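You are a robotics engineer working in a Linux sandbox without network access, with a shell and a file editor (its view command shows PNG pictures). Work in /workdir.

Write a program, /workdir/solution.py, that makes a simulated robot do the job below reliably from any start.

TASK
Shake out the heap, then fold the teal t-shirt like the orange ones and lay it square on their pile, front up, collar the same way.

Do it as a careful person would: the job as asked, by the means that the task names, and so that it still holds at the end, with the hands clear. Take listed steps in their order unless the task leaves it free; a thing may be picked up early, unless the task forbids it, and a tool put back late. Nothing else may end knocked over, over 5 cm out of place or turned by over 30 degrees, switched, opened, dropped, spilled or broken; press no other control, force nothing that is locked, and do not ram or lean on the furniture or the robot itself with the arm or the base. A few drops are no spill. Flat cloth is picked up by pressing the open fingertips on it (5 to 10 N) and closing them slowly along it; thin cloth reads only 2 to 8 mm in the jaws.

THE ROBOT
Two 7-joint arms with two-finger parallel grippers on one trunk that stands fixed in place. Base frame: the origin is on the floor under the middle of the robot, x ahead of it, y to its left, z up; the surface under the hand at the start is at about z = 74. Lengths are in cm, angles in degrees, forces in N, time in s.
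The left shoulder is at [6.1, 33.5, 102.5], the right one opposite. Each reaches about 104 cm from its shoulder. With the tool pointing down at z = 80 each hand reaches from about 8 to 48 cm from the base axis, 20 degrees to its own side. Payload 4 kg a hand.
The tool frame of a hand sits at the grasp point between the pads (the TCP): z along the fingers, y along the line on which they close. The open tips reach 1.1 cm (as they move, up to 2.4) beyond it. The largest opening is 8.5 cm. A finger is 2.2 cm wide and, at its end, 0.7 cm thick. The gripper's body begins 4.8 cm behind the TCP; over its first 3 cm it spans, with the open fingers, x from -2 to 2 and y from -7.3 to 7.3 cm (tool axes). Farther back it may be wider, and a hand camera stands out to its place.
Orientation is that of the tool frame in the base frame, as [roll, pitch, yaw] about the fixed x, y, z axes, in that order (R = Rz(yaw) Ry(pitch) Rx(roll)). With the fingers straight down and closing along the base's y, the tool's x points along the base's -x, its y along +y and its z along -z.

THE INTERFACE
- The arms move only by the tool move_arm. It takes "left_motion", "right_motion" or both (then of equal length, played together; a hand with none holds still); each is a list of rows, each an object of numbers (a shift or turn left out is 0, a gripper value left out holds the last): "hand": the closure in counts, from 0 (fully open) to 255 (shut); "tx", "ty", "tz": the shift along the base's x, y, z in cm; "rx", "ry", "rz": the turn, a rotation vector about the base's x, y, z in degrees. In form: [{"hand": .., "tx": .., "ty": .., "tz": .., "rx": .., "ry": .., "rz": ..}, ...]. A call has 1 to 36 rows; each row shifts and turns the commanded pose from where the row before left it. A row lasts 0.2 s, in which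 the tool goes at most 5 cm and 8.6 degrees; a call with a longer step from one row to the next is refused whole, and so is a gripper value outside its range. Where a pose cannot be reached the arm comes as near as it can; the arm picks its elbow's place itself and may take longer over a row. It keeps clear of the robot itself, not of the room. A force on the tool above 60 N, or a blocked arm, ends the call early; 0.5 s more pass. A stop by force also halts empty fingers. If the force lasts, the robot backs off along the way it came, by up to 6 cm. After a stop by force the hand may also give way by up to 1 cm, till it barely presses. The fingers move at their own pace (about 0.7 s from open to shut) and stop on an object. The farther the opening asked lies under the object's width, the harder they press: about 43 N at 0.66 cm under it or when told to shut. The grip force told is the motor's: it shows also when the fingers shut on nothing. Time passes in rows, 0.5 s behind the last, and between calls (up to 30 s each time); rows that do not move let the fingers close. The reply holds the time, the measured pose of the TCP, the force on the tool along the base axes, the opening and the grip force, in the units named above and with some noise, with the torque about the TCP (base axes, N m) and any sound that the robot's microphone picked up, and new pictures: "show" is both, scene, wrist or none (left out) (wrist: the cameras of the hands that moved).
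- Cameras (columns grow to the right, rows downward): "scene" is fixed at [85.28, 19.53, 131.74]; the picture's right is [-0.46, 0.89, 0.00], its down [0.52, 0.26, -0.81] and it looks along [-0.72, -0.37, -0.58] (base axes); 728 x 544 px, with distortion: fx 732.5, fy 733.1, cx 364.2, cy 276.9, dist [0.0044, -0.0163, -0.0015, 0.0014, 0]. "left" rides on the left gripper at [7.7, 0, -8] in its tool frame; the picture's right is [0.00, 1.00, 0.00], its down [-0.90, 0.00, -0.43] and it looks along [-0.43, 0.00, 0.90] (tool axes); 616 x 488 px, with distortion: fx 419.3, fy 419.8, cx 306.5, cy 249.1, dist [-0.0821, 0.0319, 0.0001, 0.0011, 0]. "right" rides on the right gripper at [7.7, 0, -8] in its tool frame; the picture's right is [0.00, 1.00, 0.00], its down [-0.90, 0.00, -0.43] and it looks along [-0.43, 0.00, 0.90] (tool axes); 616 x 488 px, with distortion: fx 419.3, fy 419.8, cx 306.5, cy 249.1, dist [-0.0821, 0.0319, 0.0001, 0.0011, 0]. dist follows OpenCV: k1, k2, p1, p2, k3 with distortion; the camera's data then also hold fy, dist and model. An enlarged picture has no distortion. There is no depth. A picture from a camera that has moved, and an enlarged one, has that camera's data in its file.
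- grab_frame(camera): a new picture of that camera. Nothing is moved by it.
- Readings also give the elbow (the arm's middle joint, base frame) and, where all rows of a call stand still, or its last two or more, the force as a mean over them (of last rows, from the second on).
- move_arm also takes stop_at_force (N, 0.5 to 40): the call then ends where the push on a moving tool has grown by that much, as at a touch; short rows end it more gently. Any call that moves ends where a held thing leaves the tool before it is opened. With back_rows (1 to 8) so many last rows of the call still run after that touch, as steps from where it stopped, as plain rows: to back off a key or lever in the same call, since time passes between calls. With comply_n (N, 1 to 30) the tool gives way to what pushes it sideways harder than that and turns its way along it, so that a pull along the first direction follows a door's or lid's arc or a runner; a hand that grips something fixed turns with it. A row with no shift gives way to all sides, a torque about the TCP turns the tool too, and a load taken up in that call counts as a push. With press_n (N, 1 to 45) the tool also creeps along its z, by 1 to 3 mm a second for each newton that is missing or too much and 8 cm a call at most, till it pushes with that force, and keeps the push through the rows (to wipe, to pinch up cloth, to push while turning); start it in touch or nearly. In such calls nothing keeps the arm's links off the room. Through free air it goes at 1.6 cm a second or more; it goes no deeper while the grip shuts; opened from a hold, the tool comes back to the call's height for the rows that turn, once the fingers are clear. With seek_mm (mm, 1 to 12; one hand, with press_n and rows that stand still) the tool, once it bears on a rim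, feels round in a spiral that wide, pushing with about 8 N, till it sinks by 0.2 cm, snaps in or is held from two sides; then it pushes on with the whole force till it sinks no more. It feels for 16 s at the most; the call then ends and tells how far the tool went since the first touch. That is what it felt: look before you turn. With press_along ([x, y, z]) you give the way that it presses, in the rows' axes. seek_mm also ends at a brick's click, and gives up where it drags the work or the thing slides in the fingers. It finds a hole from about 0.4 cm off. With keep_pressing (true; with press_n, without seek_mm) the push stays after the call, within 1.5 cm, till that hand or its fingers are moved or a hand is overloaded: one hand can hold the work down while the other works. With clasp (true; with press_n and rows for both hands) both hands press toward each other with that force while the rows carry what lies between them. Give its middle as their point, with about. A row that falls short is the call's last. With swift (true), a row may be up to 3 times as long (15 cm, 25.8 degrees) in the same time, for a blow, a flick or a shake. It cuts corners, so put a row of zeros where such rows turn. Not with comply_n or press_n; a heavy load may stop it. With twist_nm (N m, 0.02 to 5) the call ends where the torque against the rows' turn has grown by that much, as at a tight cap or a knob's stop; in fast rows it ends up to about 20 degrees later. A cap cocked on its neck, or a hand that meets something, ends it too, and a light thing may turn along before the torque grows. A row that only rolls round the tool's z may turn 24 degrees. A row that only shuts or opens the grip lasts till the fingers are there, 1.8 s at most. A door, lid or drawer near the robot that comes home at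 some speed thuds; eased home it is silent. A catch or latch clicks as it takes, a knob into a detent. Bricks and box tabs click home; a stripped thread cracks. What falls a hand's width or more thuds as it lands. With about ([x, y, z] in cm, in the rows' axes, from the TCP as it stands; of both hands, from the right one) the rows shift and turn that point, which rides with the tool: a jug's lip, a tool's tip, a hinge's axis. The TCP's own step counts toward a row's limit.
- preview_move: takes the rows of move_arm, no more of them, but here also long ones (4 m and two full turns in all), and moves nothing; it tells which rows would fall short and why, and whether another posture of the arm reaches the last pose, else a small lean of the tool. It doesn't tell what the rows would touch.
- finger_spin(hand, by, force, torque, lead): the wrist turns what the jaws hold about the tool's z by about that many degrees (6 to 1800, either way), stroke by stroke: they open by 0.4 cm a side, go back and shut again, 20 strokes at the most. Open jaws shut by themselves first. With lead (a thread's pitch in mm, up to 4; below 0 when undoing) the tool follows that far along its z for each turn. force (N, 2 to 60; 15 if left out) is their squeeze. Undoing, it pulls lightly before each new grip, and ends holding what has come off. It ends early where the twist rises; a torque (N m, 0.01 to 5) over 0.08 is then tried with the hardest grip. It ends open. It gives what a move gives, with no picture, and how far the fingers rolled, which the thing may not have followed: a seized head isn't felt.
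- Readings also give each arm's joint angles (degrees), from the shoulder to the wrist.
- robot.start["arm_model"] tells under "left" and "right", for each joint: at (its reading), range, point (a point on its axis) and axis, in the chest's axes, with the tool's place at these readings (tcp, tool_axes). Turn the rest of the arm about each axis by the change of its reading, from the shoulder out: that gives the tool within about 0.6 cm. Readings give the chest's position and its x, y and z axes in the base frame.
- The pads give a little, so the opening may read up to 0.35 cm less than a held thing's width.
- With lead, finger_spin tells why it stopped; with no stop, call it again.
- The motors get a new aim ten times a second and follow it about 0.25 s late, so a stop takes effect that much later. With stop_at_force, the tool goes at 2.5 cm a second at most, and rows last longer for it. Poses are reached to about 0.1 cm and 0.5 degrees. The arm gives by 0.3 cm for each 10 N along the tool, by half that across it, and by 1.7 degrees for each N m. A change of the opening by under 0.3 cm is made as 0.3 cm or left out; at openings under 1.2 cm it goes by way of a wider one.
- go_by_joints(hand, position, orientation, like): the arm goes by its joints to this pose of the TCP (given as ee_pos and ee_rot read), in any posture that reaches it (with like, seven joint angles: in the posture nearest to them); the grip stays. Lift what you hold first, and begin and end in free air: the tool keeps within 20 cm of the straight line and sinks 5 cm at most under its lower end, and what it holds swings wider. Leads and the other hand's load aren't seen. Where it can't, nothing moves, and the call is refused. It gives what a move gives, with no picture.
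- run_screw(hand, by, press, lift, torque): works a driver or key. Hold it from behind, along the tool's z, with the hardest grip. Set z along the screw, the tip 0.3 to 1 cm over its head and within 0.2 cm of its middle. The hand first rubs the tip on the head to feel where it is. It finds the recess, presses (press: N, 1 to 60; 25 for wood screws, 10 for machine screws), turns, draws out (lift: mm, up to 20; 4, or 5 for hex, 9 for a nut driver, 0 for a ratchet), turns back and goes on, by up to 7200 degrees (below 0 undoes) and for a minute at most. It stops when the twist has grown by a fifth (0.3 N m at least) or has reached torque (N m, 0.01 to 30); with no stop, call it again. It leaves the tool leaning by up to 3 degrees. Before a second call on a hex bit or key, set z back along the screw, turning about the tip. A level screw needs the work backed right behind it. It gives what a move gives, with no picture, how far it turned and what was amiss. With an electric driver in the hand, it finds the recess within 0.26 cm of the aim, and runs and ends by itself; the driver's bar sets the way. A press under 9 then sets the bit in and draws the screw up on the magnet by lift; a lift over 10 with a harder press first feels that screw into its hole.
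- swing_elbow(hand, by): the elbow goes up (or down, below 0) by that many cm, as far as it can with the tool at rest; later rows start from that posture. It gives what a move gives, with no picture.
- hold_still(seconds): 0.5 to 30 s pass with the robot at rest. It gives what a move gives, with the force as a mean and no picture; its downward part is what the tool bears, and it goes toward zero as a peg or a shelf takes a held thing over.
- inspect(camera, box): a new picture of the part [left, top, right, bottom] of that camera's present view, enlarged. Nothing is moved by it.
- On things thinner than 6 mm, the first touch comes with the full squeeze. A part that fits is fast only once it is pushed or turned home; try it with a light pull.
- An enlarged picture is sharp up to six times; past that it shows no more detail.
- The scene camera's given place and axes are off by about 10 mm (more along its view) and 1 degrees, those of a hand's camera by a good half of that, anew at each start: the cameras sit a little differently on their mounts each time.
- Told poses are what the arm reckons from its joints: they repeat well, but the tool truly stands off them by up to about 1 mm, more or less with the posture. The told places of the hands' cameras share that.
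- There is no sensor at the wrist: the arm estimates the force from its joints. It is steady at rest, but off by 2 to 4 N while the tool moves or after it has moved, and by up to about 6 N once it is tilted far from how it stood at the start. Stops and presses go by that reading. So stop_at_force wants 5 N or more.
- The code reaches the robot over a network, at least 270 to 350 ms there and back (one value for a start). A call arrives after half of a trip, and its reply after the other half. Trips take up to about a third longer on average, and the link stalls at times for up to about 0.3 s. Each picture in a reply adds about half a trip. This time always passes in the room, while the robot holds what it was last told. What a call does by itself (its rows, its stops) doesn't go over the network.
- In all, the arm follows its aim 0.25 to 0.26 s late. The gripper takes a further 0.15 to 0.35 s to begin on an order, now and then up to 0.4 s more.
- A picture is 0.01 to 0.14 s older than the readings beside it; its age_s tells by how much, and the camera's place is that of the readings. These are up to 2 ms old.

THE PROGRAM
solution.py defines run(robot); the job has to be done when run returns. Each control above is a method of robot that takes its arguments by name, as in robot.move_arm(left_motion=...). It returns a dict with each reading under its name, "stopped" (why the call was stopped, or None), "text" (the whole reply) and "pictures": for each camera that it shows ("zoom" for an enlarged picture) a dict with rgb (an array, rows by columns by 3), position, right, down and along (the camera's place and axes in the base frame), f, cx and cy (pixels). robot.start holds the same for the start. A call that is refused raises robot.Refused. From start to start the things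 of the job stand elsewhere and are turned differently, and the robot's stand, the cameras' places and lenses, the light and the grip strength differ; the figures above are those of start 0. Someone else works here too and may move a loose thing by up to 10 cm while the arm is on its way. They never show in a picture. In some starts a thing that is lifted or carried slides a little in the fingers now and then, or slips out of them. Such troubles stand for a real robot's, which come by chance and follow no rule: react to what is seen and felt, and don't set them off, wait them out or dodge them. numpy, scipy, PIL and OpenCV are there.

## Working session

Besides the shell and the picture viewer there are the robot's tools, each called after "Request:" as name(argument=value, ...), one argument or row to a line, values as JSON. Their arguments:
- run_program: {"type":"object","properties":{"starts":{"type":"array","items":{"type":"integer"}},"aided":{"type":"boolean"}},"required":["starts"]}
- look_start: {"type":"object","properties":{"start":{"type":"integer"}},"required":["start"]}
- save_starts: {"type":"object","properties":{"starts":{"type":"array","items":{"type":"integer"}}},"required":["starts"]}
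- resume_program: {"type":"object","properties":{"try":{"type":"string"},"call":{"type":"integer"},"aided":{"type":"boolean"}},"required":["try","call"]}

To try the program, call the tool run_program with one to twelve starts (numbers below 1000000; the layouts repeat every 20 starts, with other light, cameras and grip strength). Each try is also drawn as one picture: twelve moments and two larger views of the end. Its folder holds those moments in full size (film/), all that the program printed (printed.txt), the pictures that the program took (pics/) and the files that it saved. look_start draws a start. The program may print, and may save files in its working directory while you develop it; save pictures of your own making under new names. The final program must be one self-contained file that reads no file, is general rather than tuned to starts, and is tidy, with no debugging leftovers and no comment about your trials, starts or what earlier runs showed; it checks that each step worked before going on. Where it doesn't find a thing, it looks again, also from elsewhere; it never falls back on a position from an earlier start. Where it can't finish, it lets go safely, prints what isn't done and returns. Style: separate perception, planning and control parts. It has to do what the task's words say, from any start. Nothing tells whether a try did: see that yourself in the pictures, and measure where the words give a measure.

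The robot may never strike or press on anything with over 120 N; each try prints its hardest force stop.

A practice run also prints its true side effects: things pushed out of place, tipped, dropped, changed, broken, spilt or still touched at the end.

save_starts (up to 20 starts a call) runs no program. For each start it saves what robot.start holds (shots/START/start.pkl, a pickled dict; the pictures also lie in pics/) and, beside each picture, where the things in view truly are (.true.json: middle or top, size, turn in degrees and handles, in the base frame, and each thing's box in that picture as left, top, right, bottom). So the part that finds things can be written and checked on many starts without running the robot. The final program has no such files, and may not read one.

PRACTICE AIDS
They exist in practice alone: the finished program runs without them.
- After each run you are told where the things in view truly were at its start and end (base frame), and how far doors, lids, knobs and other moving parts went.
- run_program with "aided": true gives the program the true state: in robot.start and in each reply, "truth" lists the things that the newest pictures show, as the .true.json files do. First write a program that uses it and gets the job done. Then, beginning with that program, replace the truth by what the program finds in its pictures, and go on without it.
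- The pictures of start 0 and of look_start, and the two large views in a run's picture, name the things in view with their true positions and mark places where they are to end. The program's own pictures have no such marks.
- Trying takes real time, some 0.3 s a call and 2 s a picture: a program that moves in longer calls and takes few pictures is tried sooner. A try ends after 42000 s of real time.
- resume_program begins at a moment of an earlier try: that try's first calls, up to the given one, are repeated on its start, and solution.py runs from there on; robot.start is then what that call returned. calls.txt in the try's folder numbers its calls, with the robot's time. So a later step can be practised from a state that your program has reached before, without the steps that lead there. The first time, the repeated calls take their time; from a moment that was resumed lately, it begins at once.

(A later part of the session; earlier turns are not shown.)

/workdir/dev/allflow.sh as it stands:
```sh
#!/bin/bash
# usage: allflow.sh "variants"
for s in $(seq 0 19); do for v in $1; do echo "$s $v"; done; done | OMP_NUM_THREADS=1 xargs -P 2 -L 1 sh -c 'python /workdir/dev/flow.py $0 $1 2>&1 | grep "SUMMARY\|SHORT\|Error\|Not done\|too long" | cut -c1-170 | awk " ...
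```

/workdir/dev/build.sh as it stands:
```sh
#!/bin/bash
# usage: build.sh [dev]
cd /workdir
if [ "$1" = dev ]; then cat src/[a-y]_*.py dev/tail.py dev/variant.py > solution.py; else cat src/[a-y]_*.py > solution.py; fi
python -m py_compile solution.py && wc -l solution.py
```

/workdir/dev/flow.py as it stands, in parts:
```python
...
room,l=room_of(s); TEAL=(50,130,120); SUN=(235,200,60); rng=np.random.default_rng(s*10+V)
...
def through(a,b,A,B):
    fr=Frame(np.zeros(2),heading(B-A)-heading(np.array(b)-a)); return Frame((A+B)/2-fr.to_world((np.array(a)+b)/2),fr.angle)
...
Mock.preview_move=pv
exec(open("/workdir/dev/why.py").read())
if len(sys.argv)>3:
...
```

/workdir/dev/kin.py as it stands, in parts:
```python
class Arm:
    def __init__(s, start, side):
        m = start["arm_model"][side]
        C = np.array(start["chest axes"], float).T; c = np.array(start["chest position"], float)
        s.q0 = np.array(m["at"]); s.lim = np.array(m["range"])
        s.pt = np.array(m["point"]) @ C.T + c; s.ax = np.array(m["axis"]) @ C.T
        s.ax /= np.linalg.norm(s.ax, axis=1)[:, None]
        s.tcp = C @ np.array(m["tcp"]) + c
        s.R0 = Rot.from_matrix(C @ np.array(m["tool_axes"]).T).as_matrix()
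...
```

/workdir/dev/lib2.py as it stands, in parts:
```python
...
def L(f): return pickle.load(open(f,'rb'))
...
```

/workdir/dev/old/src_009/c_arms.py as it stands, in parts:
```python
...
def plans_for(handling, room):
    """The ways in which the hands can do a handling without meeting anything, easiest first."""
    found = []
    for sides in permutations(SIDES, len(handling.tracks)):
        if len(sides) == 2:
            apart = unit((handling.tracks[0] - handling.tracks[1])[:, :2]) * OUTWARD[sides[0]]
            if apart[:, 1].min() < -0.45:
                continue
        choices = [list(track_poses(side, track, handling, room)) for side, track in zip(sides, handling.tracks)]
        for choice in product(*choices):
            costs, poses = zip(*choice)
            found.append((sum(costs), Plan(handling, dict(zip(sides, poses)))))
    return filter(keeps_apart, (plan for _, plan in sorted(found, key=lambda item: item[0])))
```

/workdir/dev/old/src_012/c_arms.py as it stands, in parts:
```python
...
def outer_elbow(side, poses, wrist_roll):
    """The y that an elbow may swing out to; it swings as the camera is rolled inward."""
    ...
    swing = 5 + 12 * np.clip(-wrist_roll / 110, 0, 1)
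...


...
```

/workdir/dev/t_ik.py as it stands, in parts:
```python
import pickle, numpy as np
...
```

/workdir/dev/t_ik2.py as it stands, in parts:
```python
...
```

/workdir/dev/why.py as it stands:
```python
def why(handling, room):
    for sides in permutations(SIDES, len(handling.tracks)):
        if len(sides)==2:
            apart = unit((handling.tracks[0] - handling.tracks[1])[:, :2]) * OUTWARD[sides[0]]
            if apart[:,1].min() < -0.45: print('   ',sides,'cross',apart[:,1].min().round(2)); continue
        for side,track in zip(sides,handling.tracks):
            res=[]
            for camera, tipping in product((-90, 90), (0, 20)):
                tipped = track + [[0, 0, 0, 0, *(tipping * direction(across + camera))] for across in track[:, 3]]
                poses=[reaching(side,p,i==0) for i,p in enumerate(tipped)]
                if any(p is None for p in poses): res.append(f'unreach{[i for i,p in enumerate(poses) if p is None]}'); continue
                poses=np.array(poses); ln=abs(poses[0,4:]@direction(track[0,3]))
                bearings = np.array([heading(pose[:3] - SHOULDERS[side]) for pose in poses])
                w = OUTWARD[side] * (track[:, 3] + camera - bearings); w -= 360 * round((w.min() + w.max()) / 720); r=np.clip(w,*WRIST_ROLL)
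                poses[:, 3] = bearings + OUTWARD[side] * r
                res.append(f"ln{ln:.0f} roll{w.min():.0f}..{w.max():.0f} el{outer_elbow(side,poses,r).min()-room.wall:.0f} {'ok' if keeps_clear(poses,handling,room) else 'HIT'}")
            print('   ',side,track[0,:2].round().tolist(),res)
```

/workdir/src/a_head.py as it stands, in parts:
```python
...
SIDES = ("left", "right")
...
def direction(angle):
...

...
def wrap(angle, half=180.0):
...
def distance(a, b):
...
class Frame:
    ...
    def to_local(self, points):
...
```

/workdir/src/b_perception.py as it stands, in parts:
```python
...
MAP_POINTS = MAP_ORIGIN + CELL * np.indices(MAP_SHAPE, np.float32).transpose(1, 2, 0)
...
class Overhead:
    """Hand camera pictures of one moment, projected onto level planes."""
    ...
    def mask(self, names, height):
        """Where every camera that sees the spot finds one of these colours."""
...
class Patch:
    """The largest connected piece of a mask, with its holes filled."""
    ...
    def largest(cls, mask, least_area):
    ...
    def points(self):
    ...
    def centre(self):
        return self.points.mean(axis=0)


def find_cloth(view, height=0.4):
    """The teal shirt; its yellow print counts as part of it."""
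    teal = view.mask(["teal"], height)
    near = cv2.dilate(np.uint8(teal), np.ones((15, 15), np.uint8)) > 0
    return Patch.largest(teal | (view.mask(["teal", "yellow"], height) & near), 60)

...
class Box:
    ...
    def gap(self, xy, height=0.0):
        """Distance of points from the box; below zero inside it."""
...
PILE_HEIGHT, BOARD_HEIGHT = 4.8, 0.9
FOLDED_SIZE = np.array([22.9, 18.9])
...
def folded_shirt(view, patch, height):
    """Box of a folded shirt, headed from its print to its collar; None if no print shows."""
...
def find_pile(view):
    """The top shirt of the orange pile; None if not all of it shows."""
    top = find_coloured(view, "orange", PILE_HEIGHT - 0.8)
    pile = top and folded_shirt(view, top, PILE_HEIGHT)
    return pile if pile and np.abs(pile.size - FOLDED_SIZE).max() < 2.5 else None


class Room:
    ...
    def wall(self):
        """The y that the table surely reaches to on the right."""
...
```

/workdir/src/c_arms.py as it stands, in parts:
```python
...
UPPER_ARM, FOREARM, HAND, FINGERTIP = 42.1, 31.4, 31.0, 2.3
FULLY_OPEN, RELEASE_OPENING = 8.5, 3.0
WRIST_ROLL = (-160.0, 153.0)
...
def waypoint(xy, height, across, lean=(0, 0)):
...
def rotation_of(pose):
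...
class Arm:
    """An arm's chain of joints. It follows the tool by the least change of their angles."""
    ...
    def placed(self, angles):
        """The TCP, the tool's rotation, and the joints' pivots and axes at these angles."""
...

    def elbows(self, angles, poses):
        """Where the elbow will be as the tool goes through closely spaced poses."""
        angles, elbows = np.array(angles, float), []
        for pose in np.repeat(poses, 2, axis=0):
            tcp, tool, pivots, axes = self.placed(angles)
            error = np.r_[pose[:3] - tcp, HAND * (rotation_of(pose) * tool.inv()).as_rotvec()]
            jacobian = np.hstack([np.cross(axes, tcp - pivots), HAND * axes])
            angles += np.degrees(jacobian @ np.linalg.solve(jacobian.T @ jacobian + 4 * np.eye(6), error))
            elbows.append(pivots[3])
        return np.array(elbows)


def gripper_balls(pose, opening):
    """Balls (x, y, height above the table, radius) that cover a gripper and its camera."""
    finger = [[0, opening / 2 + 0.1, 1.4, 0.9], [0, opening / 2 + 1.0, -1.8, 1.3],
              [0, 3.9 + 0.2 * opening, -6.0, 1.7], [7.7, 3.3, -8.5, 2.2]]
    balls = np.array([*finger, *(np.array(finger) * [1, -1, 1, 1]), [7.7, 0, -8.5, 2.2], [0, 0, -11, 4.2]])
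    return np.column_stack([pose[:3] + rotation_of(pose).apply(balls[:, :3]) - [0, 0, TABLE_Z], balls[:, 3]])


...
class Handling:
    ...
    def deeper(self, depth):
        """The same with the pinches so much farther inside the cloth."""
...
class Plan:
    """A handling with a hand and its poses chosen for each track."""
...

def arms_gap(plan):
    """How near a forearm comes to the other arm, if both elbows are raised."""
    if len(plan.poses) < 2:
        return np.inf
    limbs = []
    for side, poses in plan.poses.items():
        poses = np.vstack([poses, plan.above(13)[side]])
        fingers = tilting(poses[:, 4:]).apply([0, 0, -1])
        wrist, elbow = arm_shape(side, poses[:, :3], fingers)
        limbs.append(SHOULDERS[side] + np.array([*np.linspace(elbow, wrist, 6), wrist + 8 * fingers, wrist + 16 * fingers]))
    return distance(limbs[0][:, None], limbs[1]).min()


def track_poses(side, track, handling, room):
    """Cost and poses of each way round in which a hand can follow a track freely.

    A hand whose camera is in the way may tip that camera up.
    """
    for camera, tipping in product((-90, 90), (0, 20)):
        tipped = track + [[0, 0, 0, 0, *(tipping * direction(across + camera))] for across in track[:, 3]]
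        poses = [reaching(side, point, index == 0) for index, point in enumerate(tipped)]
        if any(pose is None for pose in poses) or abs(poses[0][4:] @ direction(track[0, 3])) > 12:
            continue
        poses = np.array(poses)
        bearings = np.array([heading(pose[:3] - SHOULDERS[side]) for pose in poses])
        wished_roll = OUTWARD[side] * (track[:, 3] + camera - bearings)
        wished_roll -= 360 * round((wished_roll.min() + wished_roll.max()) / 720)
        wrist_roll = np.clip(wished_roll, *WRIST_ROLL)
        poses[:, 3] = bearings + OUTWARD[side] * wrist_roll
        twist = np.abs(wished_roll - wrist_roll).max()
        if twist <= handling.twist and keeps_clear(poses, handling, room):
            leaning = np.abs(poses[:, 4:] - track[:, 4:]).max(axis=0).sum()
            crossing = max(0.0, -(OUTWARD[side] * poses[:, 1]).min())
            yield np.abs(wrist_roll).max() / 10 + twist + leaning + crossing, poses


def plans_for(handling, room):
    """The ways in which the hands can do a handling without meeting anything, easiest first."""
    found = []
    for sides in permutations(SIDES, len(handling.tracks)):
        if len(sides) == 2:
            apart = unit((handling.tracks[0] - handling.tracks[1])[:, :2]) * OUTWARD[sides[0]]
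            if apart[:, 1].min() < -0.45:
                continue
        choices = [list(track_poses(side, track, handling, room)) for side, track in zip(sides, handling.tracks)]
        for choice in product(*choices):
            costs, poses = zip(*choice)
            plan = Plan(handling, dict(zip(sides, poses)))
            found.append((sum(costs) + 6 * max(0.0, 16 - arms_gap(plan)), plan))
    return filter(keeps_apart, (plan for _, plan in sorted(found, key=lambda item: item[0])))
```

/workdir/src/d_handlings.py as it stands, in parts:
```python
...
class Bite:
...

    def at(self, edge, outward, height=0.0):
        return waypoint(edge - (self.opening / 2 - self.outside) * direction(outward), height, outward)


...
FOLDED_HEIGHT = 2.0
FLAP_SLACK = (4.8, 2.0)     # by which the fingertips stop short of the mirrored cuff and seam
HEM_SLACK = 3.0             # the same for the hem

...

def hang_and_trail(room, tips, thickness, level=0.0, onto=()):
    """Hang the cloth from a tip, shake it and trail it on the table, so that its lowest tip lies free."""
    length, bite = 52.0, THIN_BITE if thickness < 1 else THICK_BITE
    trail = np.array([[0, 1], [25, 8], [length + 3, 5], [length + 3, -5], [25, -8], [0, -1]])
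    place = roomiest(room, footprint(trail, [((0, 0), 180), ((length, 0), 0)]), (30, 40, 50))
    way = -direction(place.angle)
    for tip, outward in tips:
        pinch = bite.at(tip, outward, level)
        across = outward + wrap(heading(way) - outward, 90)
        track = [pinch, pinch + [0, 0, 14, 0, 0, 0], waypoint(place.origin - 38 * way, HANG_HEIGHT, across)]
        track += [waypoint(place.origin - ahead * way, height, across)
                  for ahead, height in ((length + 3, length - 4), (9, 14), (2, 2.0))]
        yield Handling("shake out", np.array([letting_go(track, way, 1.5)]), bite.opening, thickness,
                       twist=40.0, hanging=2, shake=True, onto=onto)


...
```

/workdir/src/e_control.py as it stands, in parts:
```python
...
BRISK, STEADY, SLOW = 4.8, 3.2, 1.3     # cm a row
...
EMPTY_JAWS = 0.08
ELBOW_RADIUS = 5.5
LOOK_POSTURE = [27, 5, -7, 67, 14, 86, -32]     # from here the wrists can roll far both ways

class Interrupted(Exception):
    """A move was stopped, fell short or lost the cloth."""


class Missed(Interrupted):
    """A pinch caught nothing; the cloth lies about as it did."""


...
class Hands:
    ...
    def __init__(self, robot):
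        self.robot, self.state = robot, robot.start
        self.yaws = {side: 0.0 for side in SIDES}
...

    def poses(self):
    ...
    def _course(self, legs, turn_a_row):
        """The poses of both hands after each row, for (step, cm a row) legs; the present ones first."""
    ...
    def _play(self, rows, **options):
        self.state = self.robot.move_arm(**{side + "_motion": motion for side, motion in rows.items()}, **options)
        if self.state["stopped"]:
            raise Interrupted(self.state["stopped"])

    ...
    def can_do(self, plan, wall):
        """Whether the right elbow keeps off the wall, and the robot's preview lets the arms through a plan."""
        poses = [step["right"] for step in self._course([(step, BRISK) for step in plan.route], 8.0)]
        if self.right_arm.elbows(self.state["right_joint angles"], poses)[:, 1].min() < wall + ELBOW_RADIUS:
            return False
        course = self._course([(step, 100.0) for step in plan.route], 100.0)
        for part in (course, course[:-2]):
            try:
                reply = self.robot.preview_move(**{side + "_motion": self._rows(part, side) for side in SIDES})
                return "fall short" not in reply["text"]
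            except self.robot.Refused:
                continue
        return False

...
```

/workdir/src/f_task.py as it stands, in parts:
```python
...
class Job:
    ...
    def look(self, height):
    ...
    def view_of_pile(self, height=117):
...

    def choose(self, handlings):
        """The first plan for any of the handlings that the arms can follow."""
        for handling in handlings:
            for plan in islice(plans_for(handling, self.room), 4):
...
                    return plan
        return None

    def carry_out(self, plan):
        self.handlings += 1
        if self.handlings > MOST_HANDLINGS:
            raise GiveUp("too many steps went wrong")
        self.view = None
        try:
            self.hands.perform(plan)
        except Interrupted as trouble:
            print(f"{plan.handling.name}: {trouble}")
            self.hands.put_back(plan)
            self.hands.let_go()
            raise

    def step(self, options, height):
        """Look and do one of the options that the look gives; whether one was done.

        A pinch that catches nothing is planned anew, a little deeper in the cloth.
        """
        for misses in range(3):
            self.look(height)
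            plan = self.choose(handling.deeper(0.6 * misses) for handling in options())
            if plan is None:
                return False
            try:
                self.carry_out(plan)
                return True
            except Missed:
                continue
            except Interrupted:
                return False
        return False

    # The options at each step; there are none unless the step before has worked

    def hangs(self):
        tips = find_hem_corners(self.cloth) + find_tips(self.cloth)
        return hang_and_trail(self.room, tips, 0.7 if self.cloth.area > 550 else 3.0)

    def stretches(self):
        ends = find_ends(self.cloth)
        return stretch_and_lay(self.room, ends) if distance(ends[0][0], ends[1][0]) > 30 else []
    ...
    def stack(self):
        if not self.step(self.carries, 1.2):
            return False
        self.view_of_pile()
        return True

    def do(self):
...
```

View /workdir/dev/v.png

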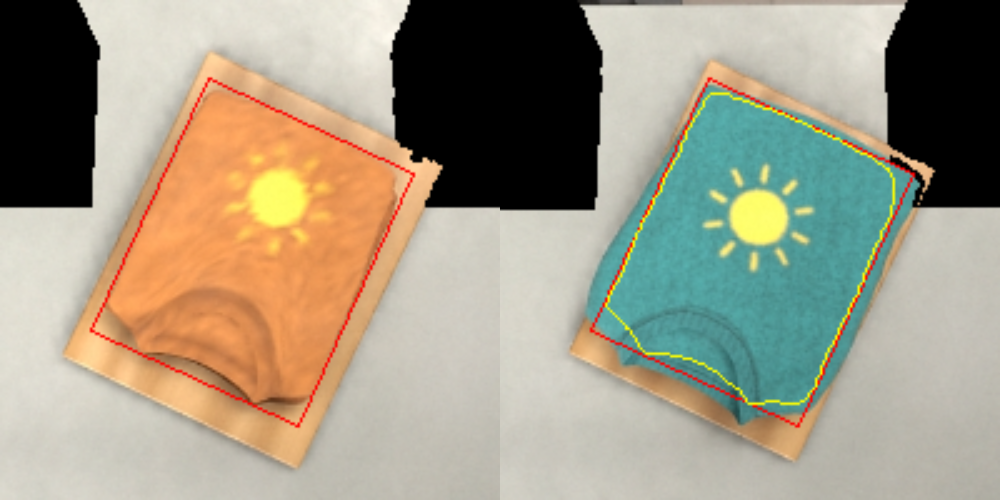

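```bash
cd /workdir && python - <<'EOF'
def sub(path, old, new, count=1):
    s=open(path).read(); assert old in s, (path, old); open(path,'w').write(s.replace(old,new,count))
c='src/c_arms.py'; e='src/e_control.py'; f='src/f_task.py'; d='src/d_handlings.py'; b='src/b_perception.py'
sub('dev/why.py',' el{outer_elbow(side,poses,r).min()-room.wall:.0f}','')
sub(d,'FLAP_SLACK = (4.8, 2.0)','FLAP_SLACK = (4.0, 2.2)')
sub(d,'HEM_SLACK = 3.0 ','HEM_SLACK = 2.0 ')
sub(e,'''    """A move was stopped, fell short or lost the cloth."""''','''    """A move was stopped or fell short."""''')
sub(e,'''    """A pinch caught nothing; the cloth lies about as it did."""''','''    """A pinch caught nothing, or the cloth slipped out of it."""''')
sub(e,'''        if self.state["stopped"]:
            raise Interrupted(self.state["stopped"])''','''        if reason := self.state["stopped"]:
            raise Missed(reason) if "left the tool" in reason else Interrupted(reason)''')
s=open(f).read()
i=s.index('    def choose'); j=s.index('    def carry_out')
s=s[:i]+'''    def plans(self, handlings):
        """The plans for the handlings that the arms can follow, in the handlings' order."""
        for handling in handlings:
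            for plan in islice(plans_for(handling, self.room), 4):
                if self.hands.can_do(plan, self.room.wall):
                    yield plan

'''+s[j:]
i=s.index('        A pinch that catches nothing is planned'); j=s.index('    # The options at each step')
s=s[:i]+'''        After a miss the next pinch goes a little deeper in the cloth, after a stop another plan is taken.
        """
        misses = stops = 0
        while misses + stops < 3:
            self.look(height)
            plans = self.plans(handling.deeper(0.6 * misses) for handling in options())
            plan = next(islice(plans, stops, None), None)
            if plan is None:
                return False
            try:
                self.carry_out(plan)
                return True
            except Missed:
                misses += 1
            except Interrupted:
                stops += 1
        return False

'''+s[j:]
open(f,'w').write(s)
sub(f,'''        return hang_and_trail(self.room, tips, 0.7 if self.cloth.area > 550 else 3.0)
''','''        yield from hang_and_trail(self.room, tips, 0.7 if self.cloth.area > 550 else 3.0)
        middle = [(self.cloth.innermost, angle) for angle in (90, 45, 0, -45)]
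        yield from hang_and_trail(self.room, middle, PILE_HEIGHT + 5, onto=("orange", "warm"))
''')
sub(d,'def hang_and_trail(room, tips, thickness, level=0.0, onto=()):','def hang_and_trail(room, tips, thickness, onto=()):')
sub(d,'pinch = bite.at(tip, outward, level)','pinch = bite.at(tip, outward)')
sub(d,'def at(self, edge, outward, height=0.0):\n        return waypoint(edge - (self.opening / 2 - self.outside) * direction(outward), height, outward)','def at(self, edge, outward):\n        return waypoint(edge - (self.opening / 2 - self.outside) * direction(outward), 0.0, outward)')
sub(d,'track = [pinch, pinch + [0, 0, 14, 0, 0, 0],','track = [pinch, pinch + [0, 0, 14 + thickness, 0, 0, 0],')
sub(b,'''        return self.points.mean(axis=0)

''','''        return self.points.mean(axis=0)

    @property
    def innermost(self):
        depth = cv2.distanceTransform(np.uint8(self.mask), cv2.DIST_L2, 5)
        return MAP_POINTS.reshape(-1, 2)[depth.argmax()].astype(float)

''')
sub(b,'''    return pile if pile and np.abs(pile.size - FOLDED_SIZE).max() < 2.5 else None

''','''    return replace(pile, size=FOLDED_SIZE) if pile and np.abs(pile.size - FOLDED_SIZE).max() < 2.5 else None


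def lies_square_on(pile, view):
    """Whether the teal shirt covers the pile edge to edge, print up and collar the same way."""
    cloth = find_cloth(view, pile.height + 1.5)
    shirt = cloth and folded_shirt(view, cloth, pile.height + 1.5)
    if not shirt or abs(wrap(shirt.frame.angle - pile.frame.angle)) > 10 or cloth.area < 0.82 * shirt.size.prod():
        return False
    outline = pile.frame.to_local(cloth.outline)
    overhang = np.array([outline.max(axis=0), -outline.min(axis=0)]) - pile.size / 2
    uncovered = view.mask(["orange"], pile.height - 0.8) & (shirt.gap(MAP_POINTS) > 2.5)
    return overhang.max() < 1.6 and overhang.min() > -2.3 and Patch.largest(uncovered, 15) is None

''')
sub(f,'''        if not self.step(self.carries, 1.2):
            return False
        self.view_of_pile()
        return True
''','''        return self.step(self.carries, 1.2) and lies_square_on(self.pile, self.view_of_pile())
''')
EOF
cat >> dev/tail.py <<'EOF'
_lso = lies_square_on
def lies_square_on(pile, view):
    ok = _lso(pile, view); c = find_cloth(view, pile.height + 1.5); sh = c and folded_shirt(view, c, 6.3)
    if sh:
        P = pile.frame.to_local(c.outline)
        print("FINAL", ok, f"turn {wrap(sh.frame.angle - pile.frame.angle):.1f} size", sh.size.round(1), "over", (np.array([P.max(0), -P.min(0)]) - pile.size / 2).round(1).ravel(), f"fill {c.area / sh.size.prod():.2f}")
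    else: print("FINAL", ok, "no print")
    return ok
EOF
python - <<'EOF'
exec(open('/workdir/dev/lib2.py').read())
a,b=(Overhead(L(f'/workdir/runs/012_start4/look{n:02d}.pkl')['pictures']) for n in (2,4))
print(lies_square_on(find_pile(a),b), lies_square_on(find_pile(a),a), find_cloth(b).innermost)
EOF
dev/build.sh && (time dev/allflow.sh "0 1 2 3") > dev/allflow.txt 2>&1; grep -c . dev/allflow.txt; grep -v "'stretch', 'open@[0-9]*\( A1.\)\?', 'open@[-0-9]*', 'flank', 'flank\( A1.\)\?', 'half', 'pile'\]" dev/allflow.txt
```

```text
True False [47.         35.80000305]
1456 solution.py
163
    MK=Mock(s,render); run(MK); np.save(f'/tmp/mocklog_{s}_{V}.npy',np.array(MK.log)); print('SUMMARY',s,V,NAMES)
AttributeError: 'Arm' object has no attribute 'q0'
    MK=Mock(s,render); run(MK); np.save(f'/tmp/mocklog_{s}_{V}.npy',np.array(MK.log)); print('SUMMARY',s,V,NAMES)
AttributeError: 'Arm' object has no attribute 'q0'
    MK=Mock(s,render); run(MK); np.save(f'/tmp/mocklog_{s}_{V}.npy',np.array(MK.log)); print('SUMMARY',s,V,NAMES)
AttributeError: 'Arm' object has no attribute 'q0'
    MK=Mock(s,render); run(MK); np.save(f'/tmp/mocklog_{s}_{V}.npy',np.array(MK.log)); print('SUMMARY',s,V,NAMES)
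AttributeError: 'Arm' object has no attribute 'q0'
    MK=Mock(s,render); run(MK); np.save(f'/tmp/mocklog_{s}_{V}.npy',np.array(MK.log)); print('SUMMARY',s,V,NAMES)
AttributeError: 'Arm' object has no attribute 'q0'
    MK=Mock(s,render); run(MK); np.save(f'/tmp/mocklog_{s}_{V}.npy',np.array(MK.log)); print('SUMMARY',s,V,NAMES)
AttributeError: 'Arm' object has no attribute 'q0'
    MK=Mock(s,render); run(MK); np.save(f'/tmp/mocklog_{s}_{V}.npy',np.array(MK.log)); print('SUMMARY',s,V,NAMES)
AttributeError: 'Arm' object has no attribute 'q0'
    MK=Mock(s,render); run(MK); np.save(f'/tmp/mocklog_{s}_{V}.npy',np.array(MK.log)); print('SUMMARY',s,V,NAMES)
AttributeError: 'Arm' object has no attribute 'q0'
    MK=Mock(s,render); run(MK); np.save(f'/tmp/mocklog_{s}_{V}.npy',np.array(MK.log)); print('SUMMARY',s,V,NAMES)
AttributeError: 'Arm' object has no attribute 'q0'
    MK=Mock(s,render); run(MK); np.save(f'/tmp/mocklog_{s}_{V}.npy',np.array(MK.log)); print('SUMMARY',s,V,NAMES)
AttributeError: 'Arm' object has no attribute 'q0'
    MK=Mock(s,render); run(MK); np.save(f'/tmp/mocklog_{s}_{V}.npy',np.array(MK.log)); print('SUMMARY',s,V,NAMES)
AttributeError: 'Arm' object has no attribute 'q0'
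    MK=Mock(s,render); run(MK); np.save(f'/tmp/mocklog_{s}_{V}.npy',np.array(MK.log)); print('SUMMARY',s,V,NAMES)
AttributeError: 'Arm' object has no attribute 'q0'
    MK=Mock(s,render); run(MK); np.save(f'/tmp/mocklog_{s}_{V}.npy',np.array(MK.log)); print('SUMMARY',s,V,NAMES)
AttributeError: 'Arm' object has no attribute 'q0'
    MK=Mock(s,render); run(MK); np.save(f'/tmp/mocklog_{s}_{V}.npy',np.array(MK.log)); print('SUMMARY',s,V,NAMES)
AttributeError: 'Arm' object has no attribute 'q0'
    MK=Mock(s,render); run(MK); np.save(f'/tmp/mocklog_{s}_{V}.npy',np.array(MK.log)); print('SUMMARY',s,V,NAMES)
AttributeError: 'Arm' object has no attribute 'q0'
    MK=Mock(s,render); run(MK); np.save(f'/tmp/mocklog_{s}_{V}.npy',np.array(MK.log)); print('SUMMARY',s,V,NAMES)
AttributeError: 'Arm' object has no attribute 'q0'
    MK=Mock(s,render); run(MK); np.save(f'/tmp/mocklog_{s}_{V}.npy',np.array(MK.log)); print('SUMMARY',s,V,NAMES)
AttributeError: 'Arm' object has no attribute 'q0'
    MK=Mock(s,render); run(MK); np.save(f'/tmp/mocklog_{s}_{V}.npy',np.array(MK.log)); print('SUMMARY',s,V,NAMES)
AttributeError: 'Arm' object has no attribute 'q0'
    MK=Mock(s,render); run(MK); np.save(f'/tmp/mocklog_{s}_{V}.npy',np.array(MK.log)); print('SUMMARY',s,V,NAMES)
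AttributeError: 'Arm' object has no attribute 'q0'
    MK=Mock(s,render); run(MK); np.save(f'/tmp/mocklog_{s}_{V}.npy',np.array(MK.log)); print('SUMMARY',s,V,NAMES)
AttributeError: 'Arm' object has no attribute 'q0'
    MK=Mock(s,render); run(MK); np.save(f'/tmp/mocklog_{s}_{V}.npy',np.array(MK.log)); print('SUMMARY',s,V,NAMES)
AttributeError: 'Arm' object has no attribute 'q0'
    MK=Mock(s,render); run(MK); np.save(f'/tmp/mocklog_{s}_{V}.npy',np.array(MK.log)); print('SUMMARY',s,V,NAMES)
AttributeError: 'Arm' object has no attribute 'q0'
    MK=Mock(s,render); run(MK); np.save(f'/tmp/mocklog_{s}_{V}.npy',np.array(MK.log)); print('SUMMARY',s,V,NAMES)
AttributeError: 'Arm' object has no attribute 'q0'
    MK=Mock(s,render); run(MK); np.save(f'/tmp/mocklog_{s}_{V}.npy',np.array(MK.log)); print('SUMMARY',s,V,NAMES)
AttributeError: 'Arm' object has no attribute 'q0'
    MK=Mock(s,render); run(MK); np.save(f'/tmp/mocklog_{s}_{V}.npy',np.array(MK.log)); print('SUMMARY',s,V,NAMES)
AttributeError: 'Arm' object has no attribute 'q0'
    MK=Mock(s,render); run(MK); np.save(f'/tmp/mocklog_{s}_{V}.npy',np.array(MK.log)); print('SUMMARY',s,V,NAMES)
AttributeError: 'Arm' object has no attribute 'q0'
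    MK=Mock(s,render); run(MK); np.save(f'/tmp/mocklog_{s}_{V}.npy',np.array(MK.log)); print('SUMMARY',s,V,NAMES)
AttributeError: 'Arm' object has no attribute 'q0'
    MK=Mock(s,render); run(MK); np.save(f'/tmp/mocklog_{s}_{V}.npy',np.array(MK.log)); print('SUMMARY',s,V,NAMES)
AttributeError: 'Arm' object has no attribute 'q0'
    MK=Mock(s,render); run(MK); np.save(f'/tmp/mocklog_{s}_{V}.npy',np.array(MK.log)); print('SUMMARY',s,V,NAMES)
AttributeError: 'Arm' object has no attribute 'q0'
    MK=Mock(s,render); run(MK); np.save(f'/tmp/mocklog_{s}_{V}.npy',np.array(MK.log)); print('SUMMARY',s,V,NAMES)
AttributeError: 'Arm' object has no attribute 'q0'
    MK=Mock(s,render); run(MK); np.save(f'/tmp/mocklog_{s}_{V}.npy',np.array(MK.log)); print('SUMMARY',s,V,NAMES)
AttributeError: 'Arm' object has no attribute 'q0'
    MK=Mock(s,render); run(MK); np.save(f'/tmp/mocklog_{s}_{V}.npy',np.array(MK.log)); print('SUMMARY',s,V,NAMES)
AttributeError: 'Arm' object has no attribute 'q0'
    MK=Mock(s,render); run(MK); np.save(f'/tmp/mocklog_{s}_{V}.npy',np.array(MK.log)); print('SUMMARY',s,V,NAMES)
AttributeError: 'Arm' object has no attribute 'q0'
    MK=Mock(s,render); run(MK); np.save(f'/tmp/mocklog_{s}_{V}.npy',np.array(MK.log)); print('SUMMARY',s,V,NAMES)
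AttributeError: 'Arm' object has no attribute 'q0'
    MK=Mock(s,render); run(MK); np.save(f'/tmp/mocklog_{s}_{V}.npy',np.array(MK.log)); print('SUMMARY',s,V,NAMES)
AttributeError: 'Arm' object has no attribute 'q0'
    MK=Mock(s,render); run(MK); np.save(f'/tmp/mocklog_{s}_{V}.npy',np.array(MK.log)); print('SUMMARY',s,V,NAMES)
AttributeError: 'Arm' object has no attribute 'q0'
    MK=Mock(s,render); run(MK); np.save(f'/tmp/mocklog_{s}_{V}.npy',np.array(MK.log)); print('SUMMARY',s,V,NAMES)
AttributeError: 'Arm' object has no attribute 'q0'
    MK=Mock(s,render); run(MK); np.save(f'/tmp/mocklog_{s}_{V}.npy',np.array(MK.log)); print('SUMMARY',s,V,NAMES)
AttributeError: 'Arm' object has no attribute 'q0'
    MK=Mock(s,render); run(MK); np.save(f'/tmp/mocklog_{s}_{V}.npy',np.array(MK.log)); print('SUMMARY',s,V,NAMES)
AttributeError: 'Arm' object has no attribute 'q0'
    MK=Mock(s,render); run(MK); np.save(f'/tmp/mocklog_{s}_{V}.npy',np.array(MK.log)); print('SUMMARY',s,V,NAMES)
AttributeError: 'Arm' object has no attribute 'q0'
    MK=Mock(s,render); run(MK); np.save(f'/tmp/mocklog_{s}_{V}.npy',np.array(MK.log)); print('SUMMARY',s,V,NAMES)
AttributeError: 'Arm' object has no attribute 'q0'
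    MK=Mock(s,render); run(MK); np.save(f'/tmp/mocklog_{s}_{V}.npy',np.array(MK.log)); print('SUMMARY',s,V,NAMES)
AttributeError: 'Arm' object has no attribute 'q0'
    MK=Mock(s,render); run(MK); np.save(f'/tmp/mocklog_{s}_{V}.npy',np.array(MK.log)); print('SUMMARY',s,V,NAMES)
AttributeError: 'Arm' object has no attribute 'q0'
    MK=Mock(s,render); run(MK); np.save(f'/tmp/mocklog_{s}_{V}.npy',np.array(MK.log)); print('SUMMARY',s,V,NAMES)
AttributeError: 'Arm' object has no attribute 'q0'
    MK=Mock(s,render); run(MK); np.save(f'/tmp/mocklog_{s}_{V}.npy',np.array(MK.log)); print('SUMMARY',s,V,NAMES)
AttributeError: 'Arm' object has no attribute 'q0'
    MK=Mock(s,render); run(MK); np.save(f'/tmp/mocklog_{s}_{V}.npy',np.array(MK.log)); print('SUMMARY',s,V,NAMES)
AttributeError: 'Arm' object has no attribute 'q0'
    MK=Mock(s,render); run(MK); np.save(f'/tmp/mocklog_{s}_{V}.npy',np.array(MK.log)); print('SUMMARY',s,V,NAMES)
AttributeError: 'Arm' object has no attribute 'q0'
    MK=Mock(s,render); run(MK); np.save(f'/tmp/mocklog_{s}_{V}.npy',np.array(MK.log)); print('SUMMARY',s,V,NAMES)
AttributeError: 'Arm' object has no attribute 'q0'
    MK=Mock(s,render); run(MK); np.save(f'/tmp/mocklog_{s}_{V}.npy',np.array(MK.log)); print('SUMMARY',s,V,NAMES)
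AttributeError: 'Arm' object has no attribute 'q0'
    MK=Mock(s,render); run(MK); np.save(f'/tmp/mocklog_{s}_{V}.npy',np.array(MK.log)); print('SUMMARY',s,V,NAMES)
AttributeError: 'Arm' object has no attribute 'q0'
    MK=Mock(s,render); run(MK); np.save(f'/tmp/mocklog_{s}_{V}.npy',np.array(MK.log)); print('SUMMARY',s,V,NAMES)
AttributeError: 'Arm' object has no attribute 'q0'
    MK=Mock(s,render); run(MK); np.save(f'/tmp/mocklog_{s}_{V}.npy',np.array(MK.log)); print('SUMMARY',s,V,NAMES)
AttributeError: 'Arm' object has no attribute 'q0'
    MK=Mock(s,render); run(MK); np.save(f'/tmp/mocklog_{s}_{V}.npy',np.array(MK.log)); print('SUMMARY',s,V,NAMES)
AttributeError: 'Arm' object has no attribute 'q0'
    MK=Mock(s,render); run(MK); np.save(f'/tmp/mocklog_{s}_{V}.npy',np.array(MK.log)); print('SUMMARY',s,V,NAMES)
AttributeError: 'Arm' object has no attribute 'q0'
    MK=Mock(s,render); run(MK); np.save(f'/tmp/mocklog_{s}_{V}.npy',np.array(MK.log)); print('SUMMARY',s,V,NAMES)
AttributeError: 'Arm' object has no attribute 'q0'
    MK=Mock(s,render); run(MK); np.save(f'/tmp/mocklog_{s}_{V}.npy',np.array(MK.log)); print('SUMMARY',s,V,NAMES)
AttributeError: 'Arm' object has no attribute 'q0'
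    MK=Mock(s,render); run(MK); np.save(f'/tmp/mocklog_{s}_{V}.npy',np.array(MK.log)); print('SUMMARY',s,V,NAMES)
AttributeError: 'Arm' object has no attribute 'q0'
    MK=Mock(s,render); run(MK); np.save(f'/tmp/mocklog_{s}_{V}.npy',np.array(MK.log)); print('SUMMARY',s,V,NAMES)
AttributeError: 'Arm' object has no attribute 'q0'
    MK=Mock(s,render); run(MK); np.save(f'/tmp/mocklog_{s}_{V}.npy',np.array(MK.log)); print('SUMMARY',s,V,NAMES)
AttributeError: 'Arm' object has no attribute 'q0'
    MK=Mock(s,render); run(MK); np.save(f'/tmp/mocklog_{s}_{V}.npy',np.array(MK.log)); print('SUMMARY',s,V,NAMES)
AttributeError: 'Arm' object has no attribute 'q0'
    MK=Mock(s,render); run(MK); np.save(f'/tmp/mocklog_{s}_{V}.npy',np.array(MK.log)); print('SUMMARY',s,V,NAMES)
AttributeError: 'Arm' object has no attribute 'q0'
    MK=Mock(s,render); run(MK); np.save(f'/tmp/mocklog_{s}_{V}.npy',np.array(MK.log)); print('SUMMARY',s,V,NAMES)
AttributeError: 'Arm' object has no attribute 'q0'
    MK=Mock(s,render); run(MK); np.save(f'/tmp/mocklog_{s}_{V}.npy',np.array(MK.log)); print('SUMMARY',s,V,NAMES)
AttributeError: 'Arm' object has no attribute 'q0'
    MK=Mock(s,render); run(MK); np.save(f'/tmp/mocklog_{s}_{V}.npy',np.array(MK.log)); print('SUMMARY',s,V,NAMES)
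AttributeError: 'Arm' object has no attribute 'q0'
    MK=Mock(s,render); run(MK); np.save(f'/tmp/mocklog_{s}_{V}.npy',np.array(MK.log)); print('SUMMARY',s,V,NAMES)
AttributeError: 'Arm' object has no attribute 'q0'
    MK=Mock(s,render); run(MK); np.save(f'/tmp/mocklog_{s}_{V}.npy',np.array(MK.log)); print('SUMMARY',s,V,NAMES)
AttributeError: 'Arm' object has no attribute 'q0'
    MK=Mock(s,render); run(MK); np.save(f'/tmp/mocklog_{s}_{V}.npy',np.array(MK.log)); print('SUMMARY',s,V,NAMES)
AttributeError: 'Arm' object has no attribute 'q0'
    MK=Mock(s,render); run(MK); np.save(f'/tmp/mocklog_{s}_{V}.npy',np.array(MK.log)); print('SUMMARY',s,V,NAMES)
AttributeError: 'Arm' object has no attribute 'q0'
    MK=Mock(s,render); run(MK); np.save(f'/tmp/mocklog_{s}_{V}.npy',np.array(MK.log)); print('SUMMARY',s,V,NAMES)
AttributeError: 'Arm' object has no attribute 'q0'
    MK=Mock(s,render); run(MK); np.save(f'/tmp/mocklog_{s}_{V}.npy',np.array(MK.log)); print('SUMMARY',s,V,NAMES)
AttributeError: 'Arm' object has no attribute 'q0'
    MK=Mock(s,render); run(MK); np.save(f'/tmp/mocklog_{s}_{V}.npy',np.array(MK.log)); print('SUMMARY',s,V,NAMES)
AttributeError: 'Arm' object has no attribute 'q0'
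    MK=Mock(s,render); run(MK); np.save(f'/tmp/mocklog_{s}_{V}.npy',np.array(MK.log)); print('SUMMARY',s,V,NAMES)
AttributeError: 'Arm' object has no attribute 'q0'
    MK=Mock(s,render); run(MK); np.save(f'/tmp/mocklog_{s}_{V}.npy',np.array(MK.log)); print('SUMMARY',s,V,NAMES)
AttributeError: 'Arm' object has no attribute 'q0'
    MK=Mock(s,render); run(MK); np.save(f'/tmp/mocklog_{s}_{V}.npy',np.array(MK.log)); print('SUMMARY',s,V,NAMES)
AttributeError: 'Arm' object has no attribute 'q0'
    MK=Mock(s,render); run(MK); np.save(f'/tmp/mocklog_{s}_{V}.npy',np.array(MK.log)); print('SUMMARY',s,V,NAMES)
AttributeError: 'Arm' object has no attribute 'q0'
    MK=Mock(s,render); run(MK); np.save(f'/tmp/mocklog_{s}_{V}.npy',np.array(MK.log)); print('SUMMARY',s,V,NAMES)
AttributeError: 'Arm' object has no attribute 'q0'
    MK=Mock(s,render); run(MK); np.save(f'/tmp/mocklog_{s}_{V}.npy',np.array(MK.log)); print('SUMMARY',s,V,NAMES)
AttributeError: 'Arm' object has no attribute 'q0'
    MK=Mock(s,render); run(MK); np.save(f'/tmp/mocklog_{s}_{V}.npy',np.array(MK.log)); print('SUMMARY',s,V,NAMES)
AttributeError: 'Arm' object has no attribute 'q0'
    MK=Mock(s,render); run(MK); np.save(f'/tmp/mocklog_{s}_{V}.npy',np.array(MK.log)); print('SUMMARY',s,V,NAMES)
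AttributeError: 'Arm' object has no attribute 'q0'
    MK=Mock(s,render); run(MK); np.save(f'/tmp/mocklog_{s}_{V}.npy',np.array(MK.log)); print('SUMMARY',s,V,NAMES)
AttributeError: 'Arm' object has no attribute 'q0'

real	0m18.371s
user	0m32.245s
sys	0m3.813s
```

```bash
cd /workdir && sed -i 's/^class Arm:/class KArm:/' dev/kin.py && sed -i 's/\bArm(/KArm(/g' dev/mock.py dev/t_ik.py dev/t_ik2.py && python dev/flow.py 14 3 2>&1 | tail -3 && (time dev/allflow.sh "0 1 2 3") > dev/allflow.txt 2>&1; grep -c . dev/allflow.txt; grep -v "'stretch', 'open@[0-9]*\( A1.\)\?', 'open@[-0-9]*', 'flank', 'flank\( A1.\)\?', 'half', 'pile'\]" dev/allflow.txt | head -40
```

```text
SUMMARY 14 3 ['out', 'stretch', 'open@90 A11', 'open@10', 'flank', 'flank', 'half', 'pile']
83
SUMMARY 0 3 ['out', 'stretch', 'open@91 A9', 'open@8', 'flank', 'flank', 'half', 'pile']
SUMMARY 0 2 ['out', 'stretch', 'open@92 A9', 'open@9', 'flank', 'flank', 'half', 'pile']
SUMMARY 2 2 ['out', 'stretch', 'open@87 A10', 'open@3', 'flank A13', 'flank A12', 'half', 'pile']
SUMMARY 4 2 ['out', 'stretch', 'open@91 A11', 'open@7', 'flank A9', 'flank', 'half', 'pile']
SUMMARY 11 2 ['out', 'stretch', 'open@92 A9', 'open@0', 'flank', 'flank', 'half', 'pile']
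SUMMARY 11 3 ['out', 'stretch', 'open@88 A9', 'open@3', 'flank', 'flank', 'half', 'pile']
SUMMARY 17 2 ['out', 'stretch', 'open@90 A11', 'open@7', 'flank A13', 'flank', 'half', 'pile']
SUMMARY 18 1 ['out', 'stretch', 'open@100 A12', 'open@-4', 'flank A4', 'flank', 'half', 'pile']

real	3m33.870s
user	6m48.311s
sys	0m11.613s
```

```bash
cd /workdir && python - <<'EOF'
def sub(path, old, new, count=1):
    s=open(path).read(); assert old in s, (path, old); open(path,'w').write(s.replace(old,new,count))
c='src/c_arms.py'; e='src/e_control.py'; f='src/f_task.py'
s=open(c).read()
i=s.index('    def elbows('); j=s.index('def gripper_balls')
s=s[:i]+'''    def limb(self, angles, poses):
        """Points from the elbow to the gripper, as the tool goes through closely spaced poses."""
        angles, points = np.array(angles, float), []
        for pose in np.repeat(poses, 2, axis=0):
            tcp, tool, pivots, axes = self.placed(angles)
            error = np.r_[pose[:3] - tcp, HAND * (rotation_of(pose) * tool.inv()).as_rotvec()]
            jacobian = np.hstack([np.cross(axes, tcp - pivots), HAND * axes])
            angles += np.degrees(jacobian @ np.linalg.solve(jacobian.T @ jacobian + 4 * np.eye(6), error))
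            points.append([*np.linspace(pivots[3], pivots[5], 8), *np.linspace(pivots[5], tcp, 8)[1:5]])
        return np.array(points[1::2])


def arms_keep_clear(left, right, wall):
    """Whether two limbs keep off each other, and the right one off the wall."""
    return distance(left[:, :, None], right[:, None]).min() > 2 * LIMB_RADIUS and right[..., 1].min() > wall + LIMB_RADIUS


'''+s[j:]
i=s.index('def arms_gap'); j=s.index('def track_poses')
s=s[:i]+s[j:]
s=s.replace('''            plan = Plan(handling, dict(zip(sides, poses)))
            found.append((sum(costs) + 6 * max(0.0, 16 - arms_gap(plan)), plan))''','''            found.append((sum(costs), Plan(handling, dict(zip(sides, poses)))))''')
s=s.replace('FULLY_OPEN, RELEASE','LIMB_RADIUS = 5.4\nFULLY_OPEN, RELEASE',1)
open(c,'w').write(s)
sub(e,'ELBOW_RADIUS = 5.5\n','')
sub(e,'        self.right_arm = Arm(robot.start, "right")\n','        self.arms = {side: Arm(robot.start, side) for side in SIDES}\n')
s=open(e).read()
i=s.index('        """Whether the right elbow'); j=s.index('        course = self._course([(step, 100.0)')
s=s[:i]+'''        """Whether the arms keep clear through a plan and back, and the robot's own preview lets them through."""
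        course = self._course([(step, BRISK) for step in plan.route], 8.0)
        limbs = [self.arms[side].limb(self.state[side + "_joint angles"], [step[side] for step in course]) for side in SIDES]
        if not arms_keep_clear(*limbs, wall):
            return False
'''+s[j:]
open(e,'w').write(s)
sub(f,'islice(plans_for(handling, self.room), 4)','islice(plans_for(handling, self.room), 6)')
EOF
dev/build.sh && python dev/flow.py 18 1 2>&1 | tail -3 && (time dev/allflow.sh "0 1 2 3") > dev/allflow.txt 2>&1; grep -c . dev/allflow.txt; grep -v "'stretch', 'open@[0-9]*\( A1.\)\?', 'open@[-0-9]*', 'flank', 'flank\( A1.\)\?', 'half', 'pile'\]" dev/allflow.txt | head -40
```

```text
1448 solution.py
SUMMARY 18 1 ['out', 'stretch', 'open@100 A12', 'open@-4', 'flank', 'flank', 'half', 'pile']
86
SUMMARY 0 0 ['out', 'stretch', 'open@87 A13', 'open@11', 'flank A12', 'flank', 'half', 'pile']
SUMMARY 0 1 ['out', 'stretch', 'open@88 A13', 'open@7', 'flank A13', 'flank', 'half', 'pile']
SUMMARY 0 2 ['out', 'stretch', 'open@92', 'open@9', 'flank A11', 'flank', 'half', 'pile']
SUMMARY 1 0 ['out', 'stretch', 'open@102', 'open@18 A11', 'flank', 'flank', 'half', 'pile']
SUMMARY 2 0 ['out', 'stretch', 'open@87 A12', 'open@-3 A13', 'flank A11', 'flank A13', 'half', 'pile']
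Not done: too many steps went wrong
SUMMARY 2 1 ['out', 'stretch', 'open@91 A12', 'open@3', 'flank A12', 'out', 'stretch', 'open@93 A12', 'open@1 A11', 'flank A12']
Not done: too many steps went wrong
SUMMARY 2 2 ['out', 'stretch', 'open@87 A13', 'open@3 A13', 'flank A12', 'out', 'stretch', 'open@88 A12', 'open@-3 A13', 'flank A13']
SUMMARY 3 0 ['out', 'stretch', 'open@98', 'open@18 A13', 'flank', 'flank', 'half', 'pile']
Not done: too many steps went wrong
SUMMARY 2 3 ['out', 'stretch', 'open@88 A13', 'open@2', 'flank A12', 'out', 'stretch', 'open@91 A13', 'open@-1 A13', 'flank A12']
SUMMARY 3 2 ['out', 'stretch', 'open@99', 'open@19 A13', 'flank', 'flank', 'half', 'pile']
SUMMARY 4 0 ['out', 'stretch', 'open@93 A12', 'open@7', 'flank A13', 'flank', 'half', 'pile']
SUMMARY 4 1 ['out', 'stretch', 'open@88 A12', 'open@4', 'flank A11', 'flank A11', 'half', 'pile']
SUMMARY 4 2 ['out', 'stretch', 'open@91 A11', 'open@7', 'flank A12', 'flank', 'half', 'pile']
SUMMARY 4 3 ['out', 'stretch', 'open@86 A11', 'open@2', 'flank A11', 'flank A12', 'half', 'pile']
SUMMARY 5 0 ['out', 'stretch', 'open@100 A12', 'open@0 A12', 'flank A11', 'flank A12', 'half', 'pile']
SUMMARY 5 1 ['out', 'stretch', 'open@99 A12', 'open@-2', 'flank A11', 'flank A11', 'half', 'pile']
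SUMMARY 5 2 ['out', 'stretch', 'open@100 A12', 'open@3 A12', 'flank A11', 'flank A12', 'half', 'pile']
SUMMARY 5 3 ['out', 'stretch', 'open@99 A12', 'open@2', 'flank A11', 'flank A11', 'half', 'pile']
SUMMARY 6 0 ['out', 'stretch', 'open@98', 'open@20 A11', 'flank', 'flank', 'half', 'pile']
SUMMARY 6 2 ['out', 'stretch', 'open@102', 'open@23 A11', 'flank', 'flank', 'half', 'pile']
SUMMARY 7 0 ['out', 'stretch', 'open@99', 'open@-1 A12', 'flank A11', 'flank', 'half', 'pile']
SUMMARY 7 1 ['out', 'stretch', 'open@102', 'open@-3', 'flank A11', 'flank', 'half', 'pile']
SUMMARY 7 2 ['out', 'stretch', 'open@98 A11', 'open@-1 A13', 'flank A12', 'flank', 'half', 'pile']
SUMMARY 7 3 ['out', 'stretch', 'open@98 A11', 'open@-3', 'flank A11', 'flank', 'half', 'pile']
SUMMARY 8 1 ['out', 'stretch', 'open@93 A12', 'open@0', 'flank A11', 'flank', 'half', 'pile']
SUMMARY 8 2 ['out', 'stretch', 'open@89 A12', 'open@3', 'flank A11', 'flank A12', 'half', 'pile']
SUMMARY 9 0 ['out', 'stretch', 'open@100', 'open@-2 A12', 'flank A11', 'flank', 'half', 'pile']
SUMMARY 9 1 ['out', 'stretch', 'open@102', 'open@3', 'flank A11', 'flank A13', 'half', 'pile']
SUMMARY 9 2 ['out', 'stretch', 'open@99 A12', 'open@2 A13', 'flank A11', 'flank A11', 'half', 'pile']
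SUMMARY 9 3 ['out', 'stretch', 'open@100 A12', 'open@-3', 'flank A11', 'flank', 'half', 'pile']
SUMMARY 10 0 ['out', 'stretch', 'open@89 A12', 'open@1', 'flank A11', 'flank', 'half', 'pile']
SUMMARY 10 1 ['out', 'stretch', 'open@92 A12', 'open@3', 'flank A11', 'flank', 'half', 'pile']
SUMMARY 10 2 ['out', 'stretch', 'open@92 A11', 'open@-0', 'flank A13', 'flank', 'half', 'pile']
SUMMARY 10 3 ['out', 'stretch', 'open@88 A11', 'open@-2', 'flank A13', 'flank A11', 'half', 'pile']
SUMMARY 11 0 ['out', 'stretch', 'open@91 A12', 'open@2', 'flank A11', 'flank A13', 'half', 'pile']
SUMMARY 11 1 ['out', 'stretch', 'open@90 A12', 'open@-2', 'flank A13', 'flank A11', 'half', 'pile']
SUMMARY 11 2 ['out', 'stretch', 'open@92 A11', 'open@0', 'flank A12', 'flank A13', 'half', 'pile']
```

```bash
cd /workdir && python - <<'EOF'
c='src/c_arms.py'
s=open(c).read(); o=open('dev/old/src_012/c_arms.py').read()
s=s.replace('def track_poses',o[o.index('def arms_gap'):o.index('def track_poses')]+'def track_poses',1)
s=s.replace('''            found.append((sum(costs), Plan(handling, dict(zip(sides, poses)))))''','''            plan = Plan(handling, dict(zip(sides, poses)))
            found.append((sum(costs) + 6 * max(0.0, 16 - arms_gap(plan)), plan))''')
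s=s.replace('LIMB_RADIUS = 5.4','LIMB_RADIUS = 4.7').replace('> wall + LIMB_RADIUS','> wall + LIMB_RADIUS + 1')
open(c,'w').write(s)
EOF
dev/build.sh && (time dev/allflow.sh "0 1 2 3") > dev/allflow.txt 2>&1; grep -c . dev/allflow.txt; grep -v "'stretch', 'open@[0-9]*\( A1.\)\?', 'open@[-0-9]*', 'flank\( A1[23]\)\?', 'flank\( A1[23]\)\?', 'half', 'pile'\]" dev/allflow.txt | head -30
```

```text
1462 solution.py
83
SUMMARY 0 2 ['out', 'stretch', 'open@92 A9', 'open@9', 'flank', 'flank', 'half', 'pile']
SUMMARY 0 3 ['out', 'stretch', 'open@91 A9', 'open@8', 'flank', 'flank', 'half', 'pile']
SUMMARY 18 1 ['out', 'stretch', 'open@100 A12', 'open@-4', 'flank A11', 'flank', 'half', 'pile']

real	3m44.079s
user	7m5.812s
sys	0m11.952s
```

```bash
cd /workdir && cat dev/variant.py; dev/build.sh dev
```

```text
1535 solution.py
```

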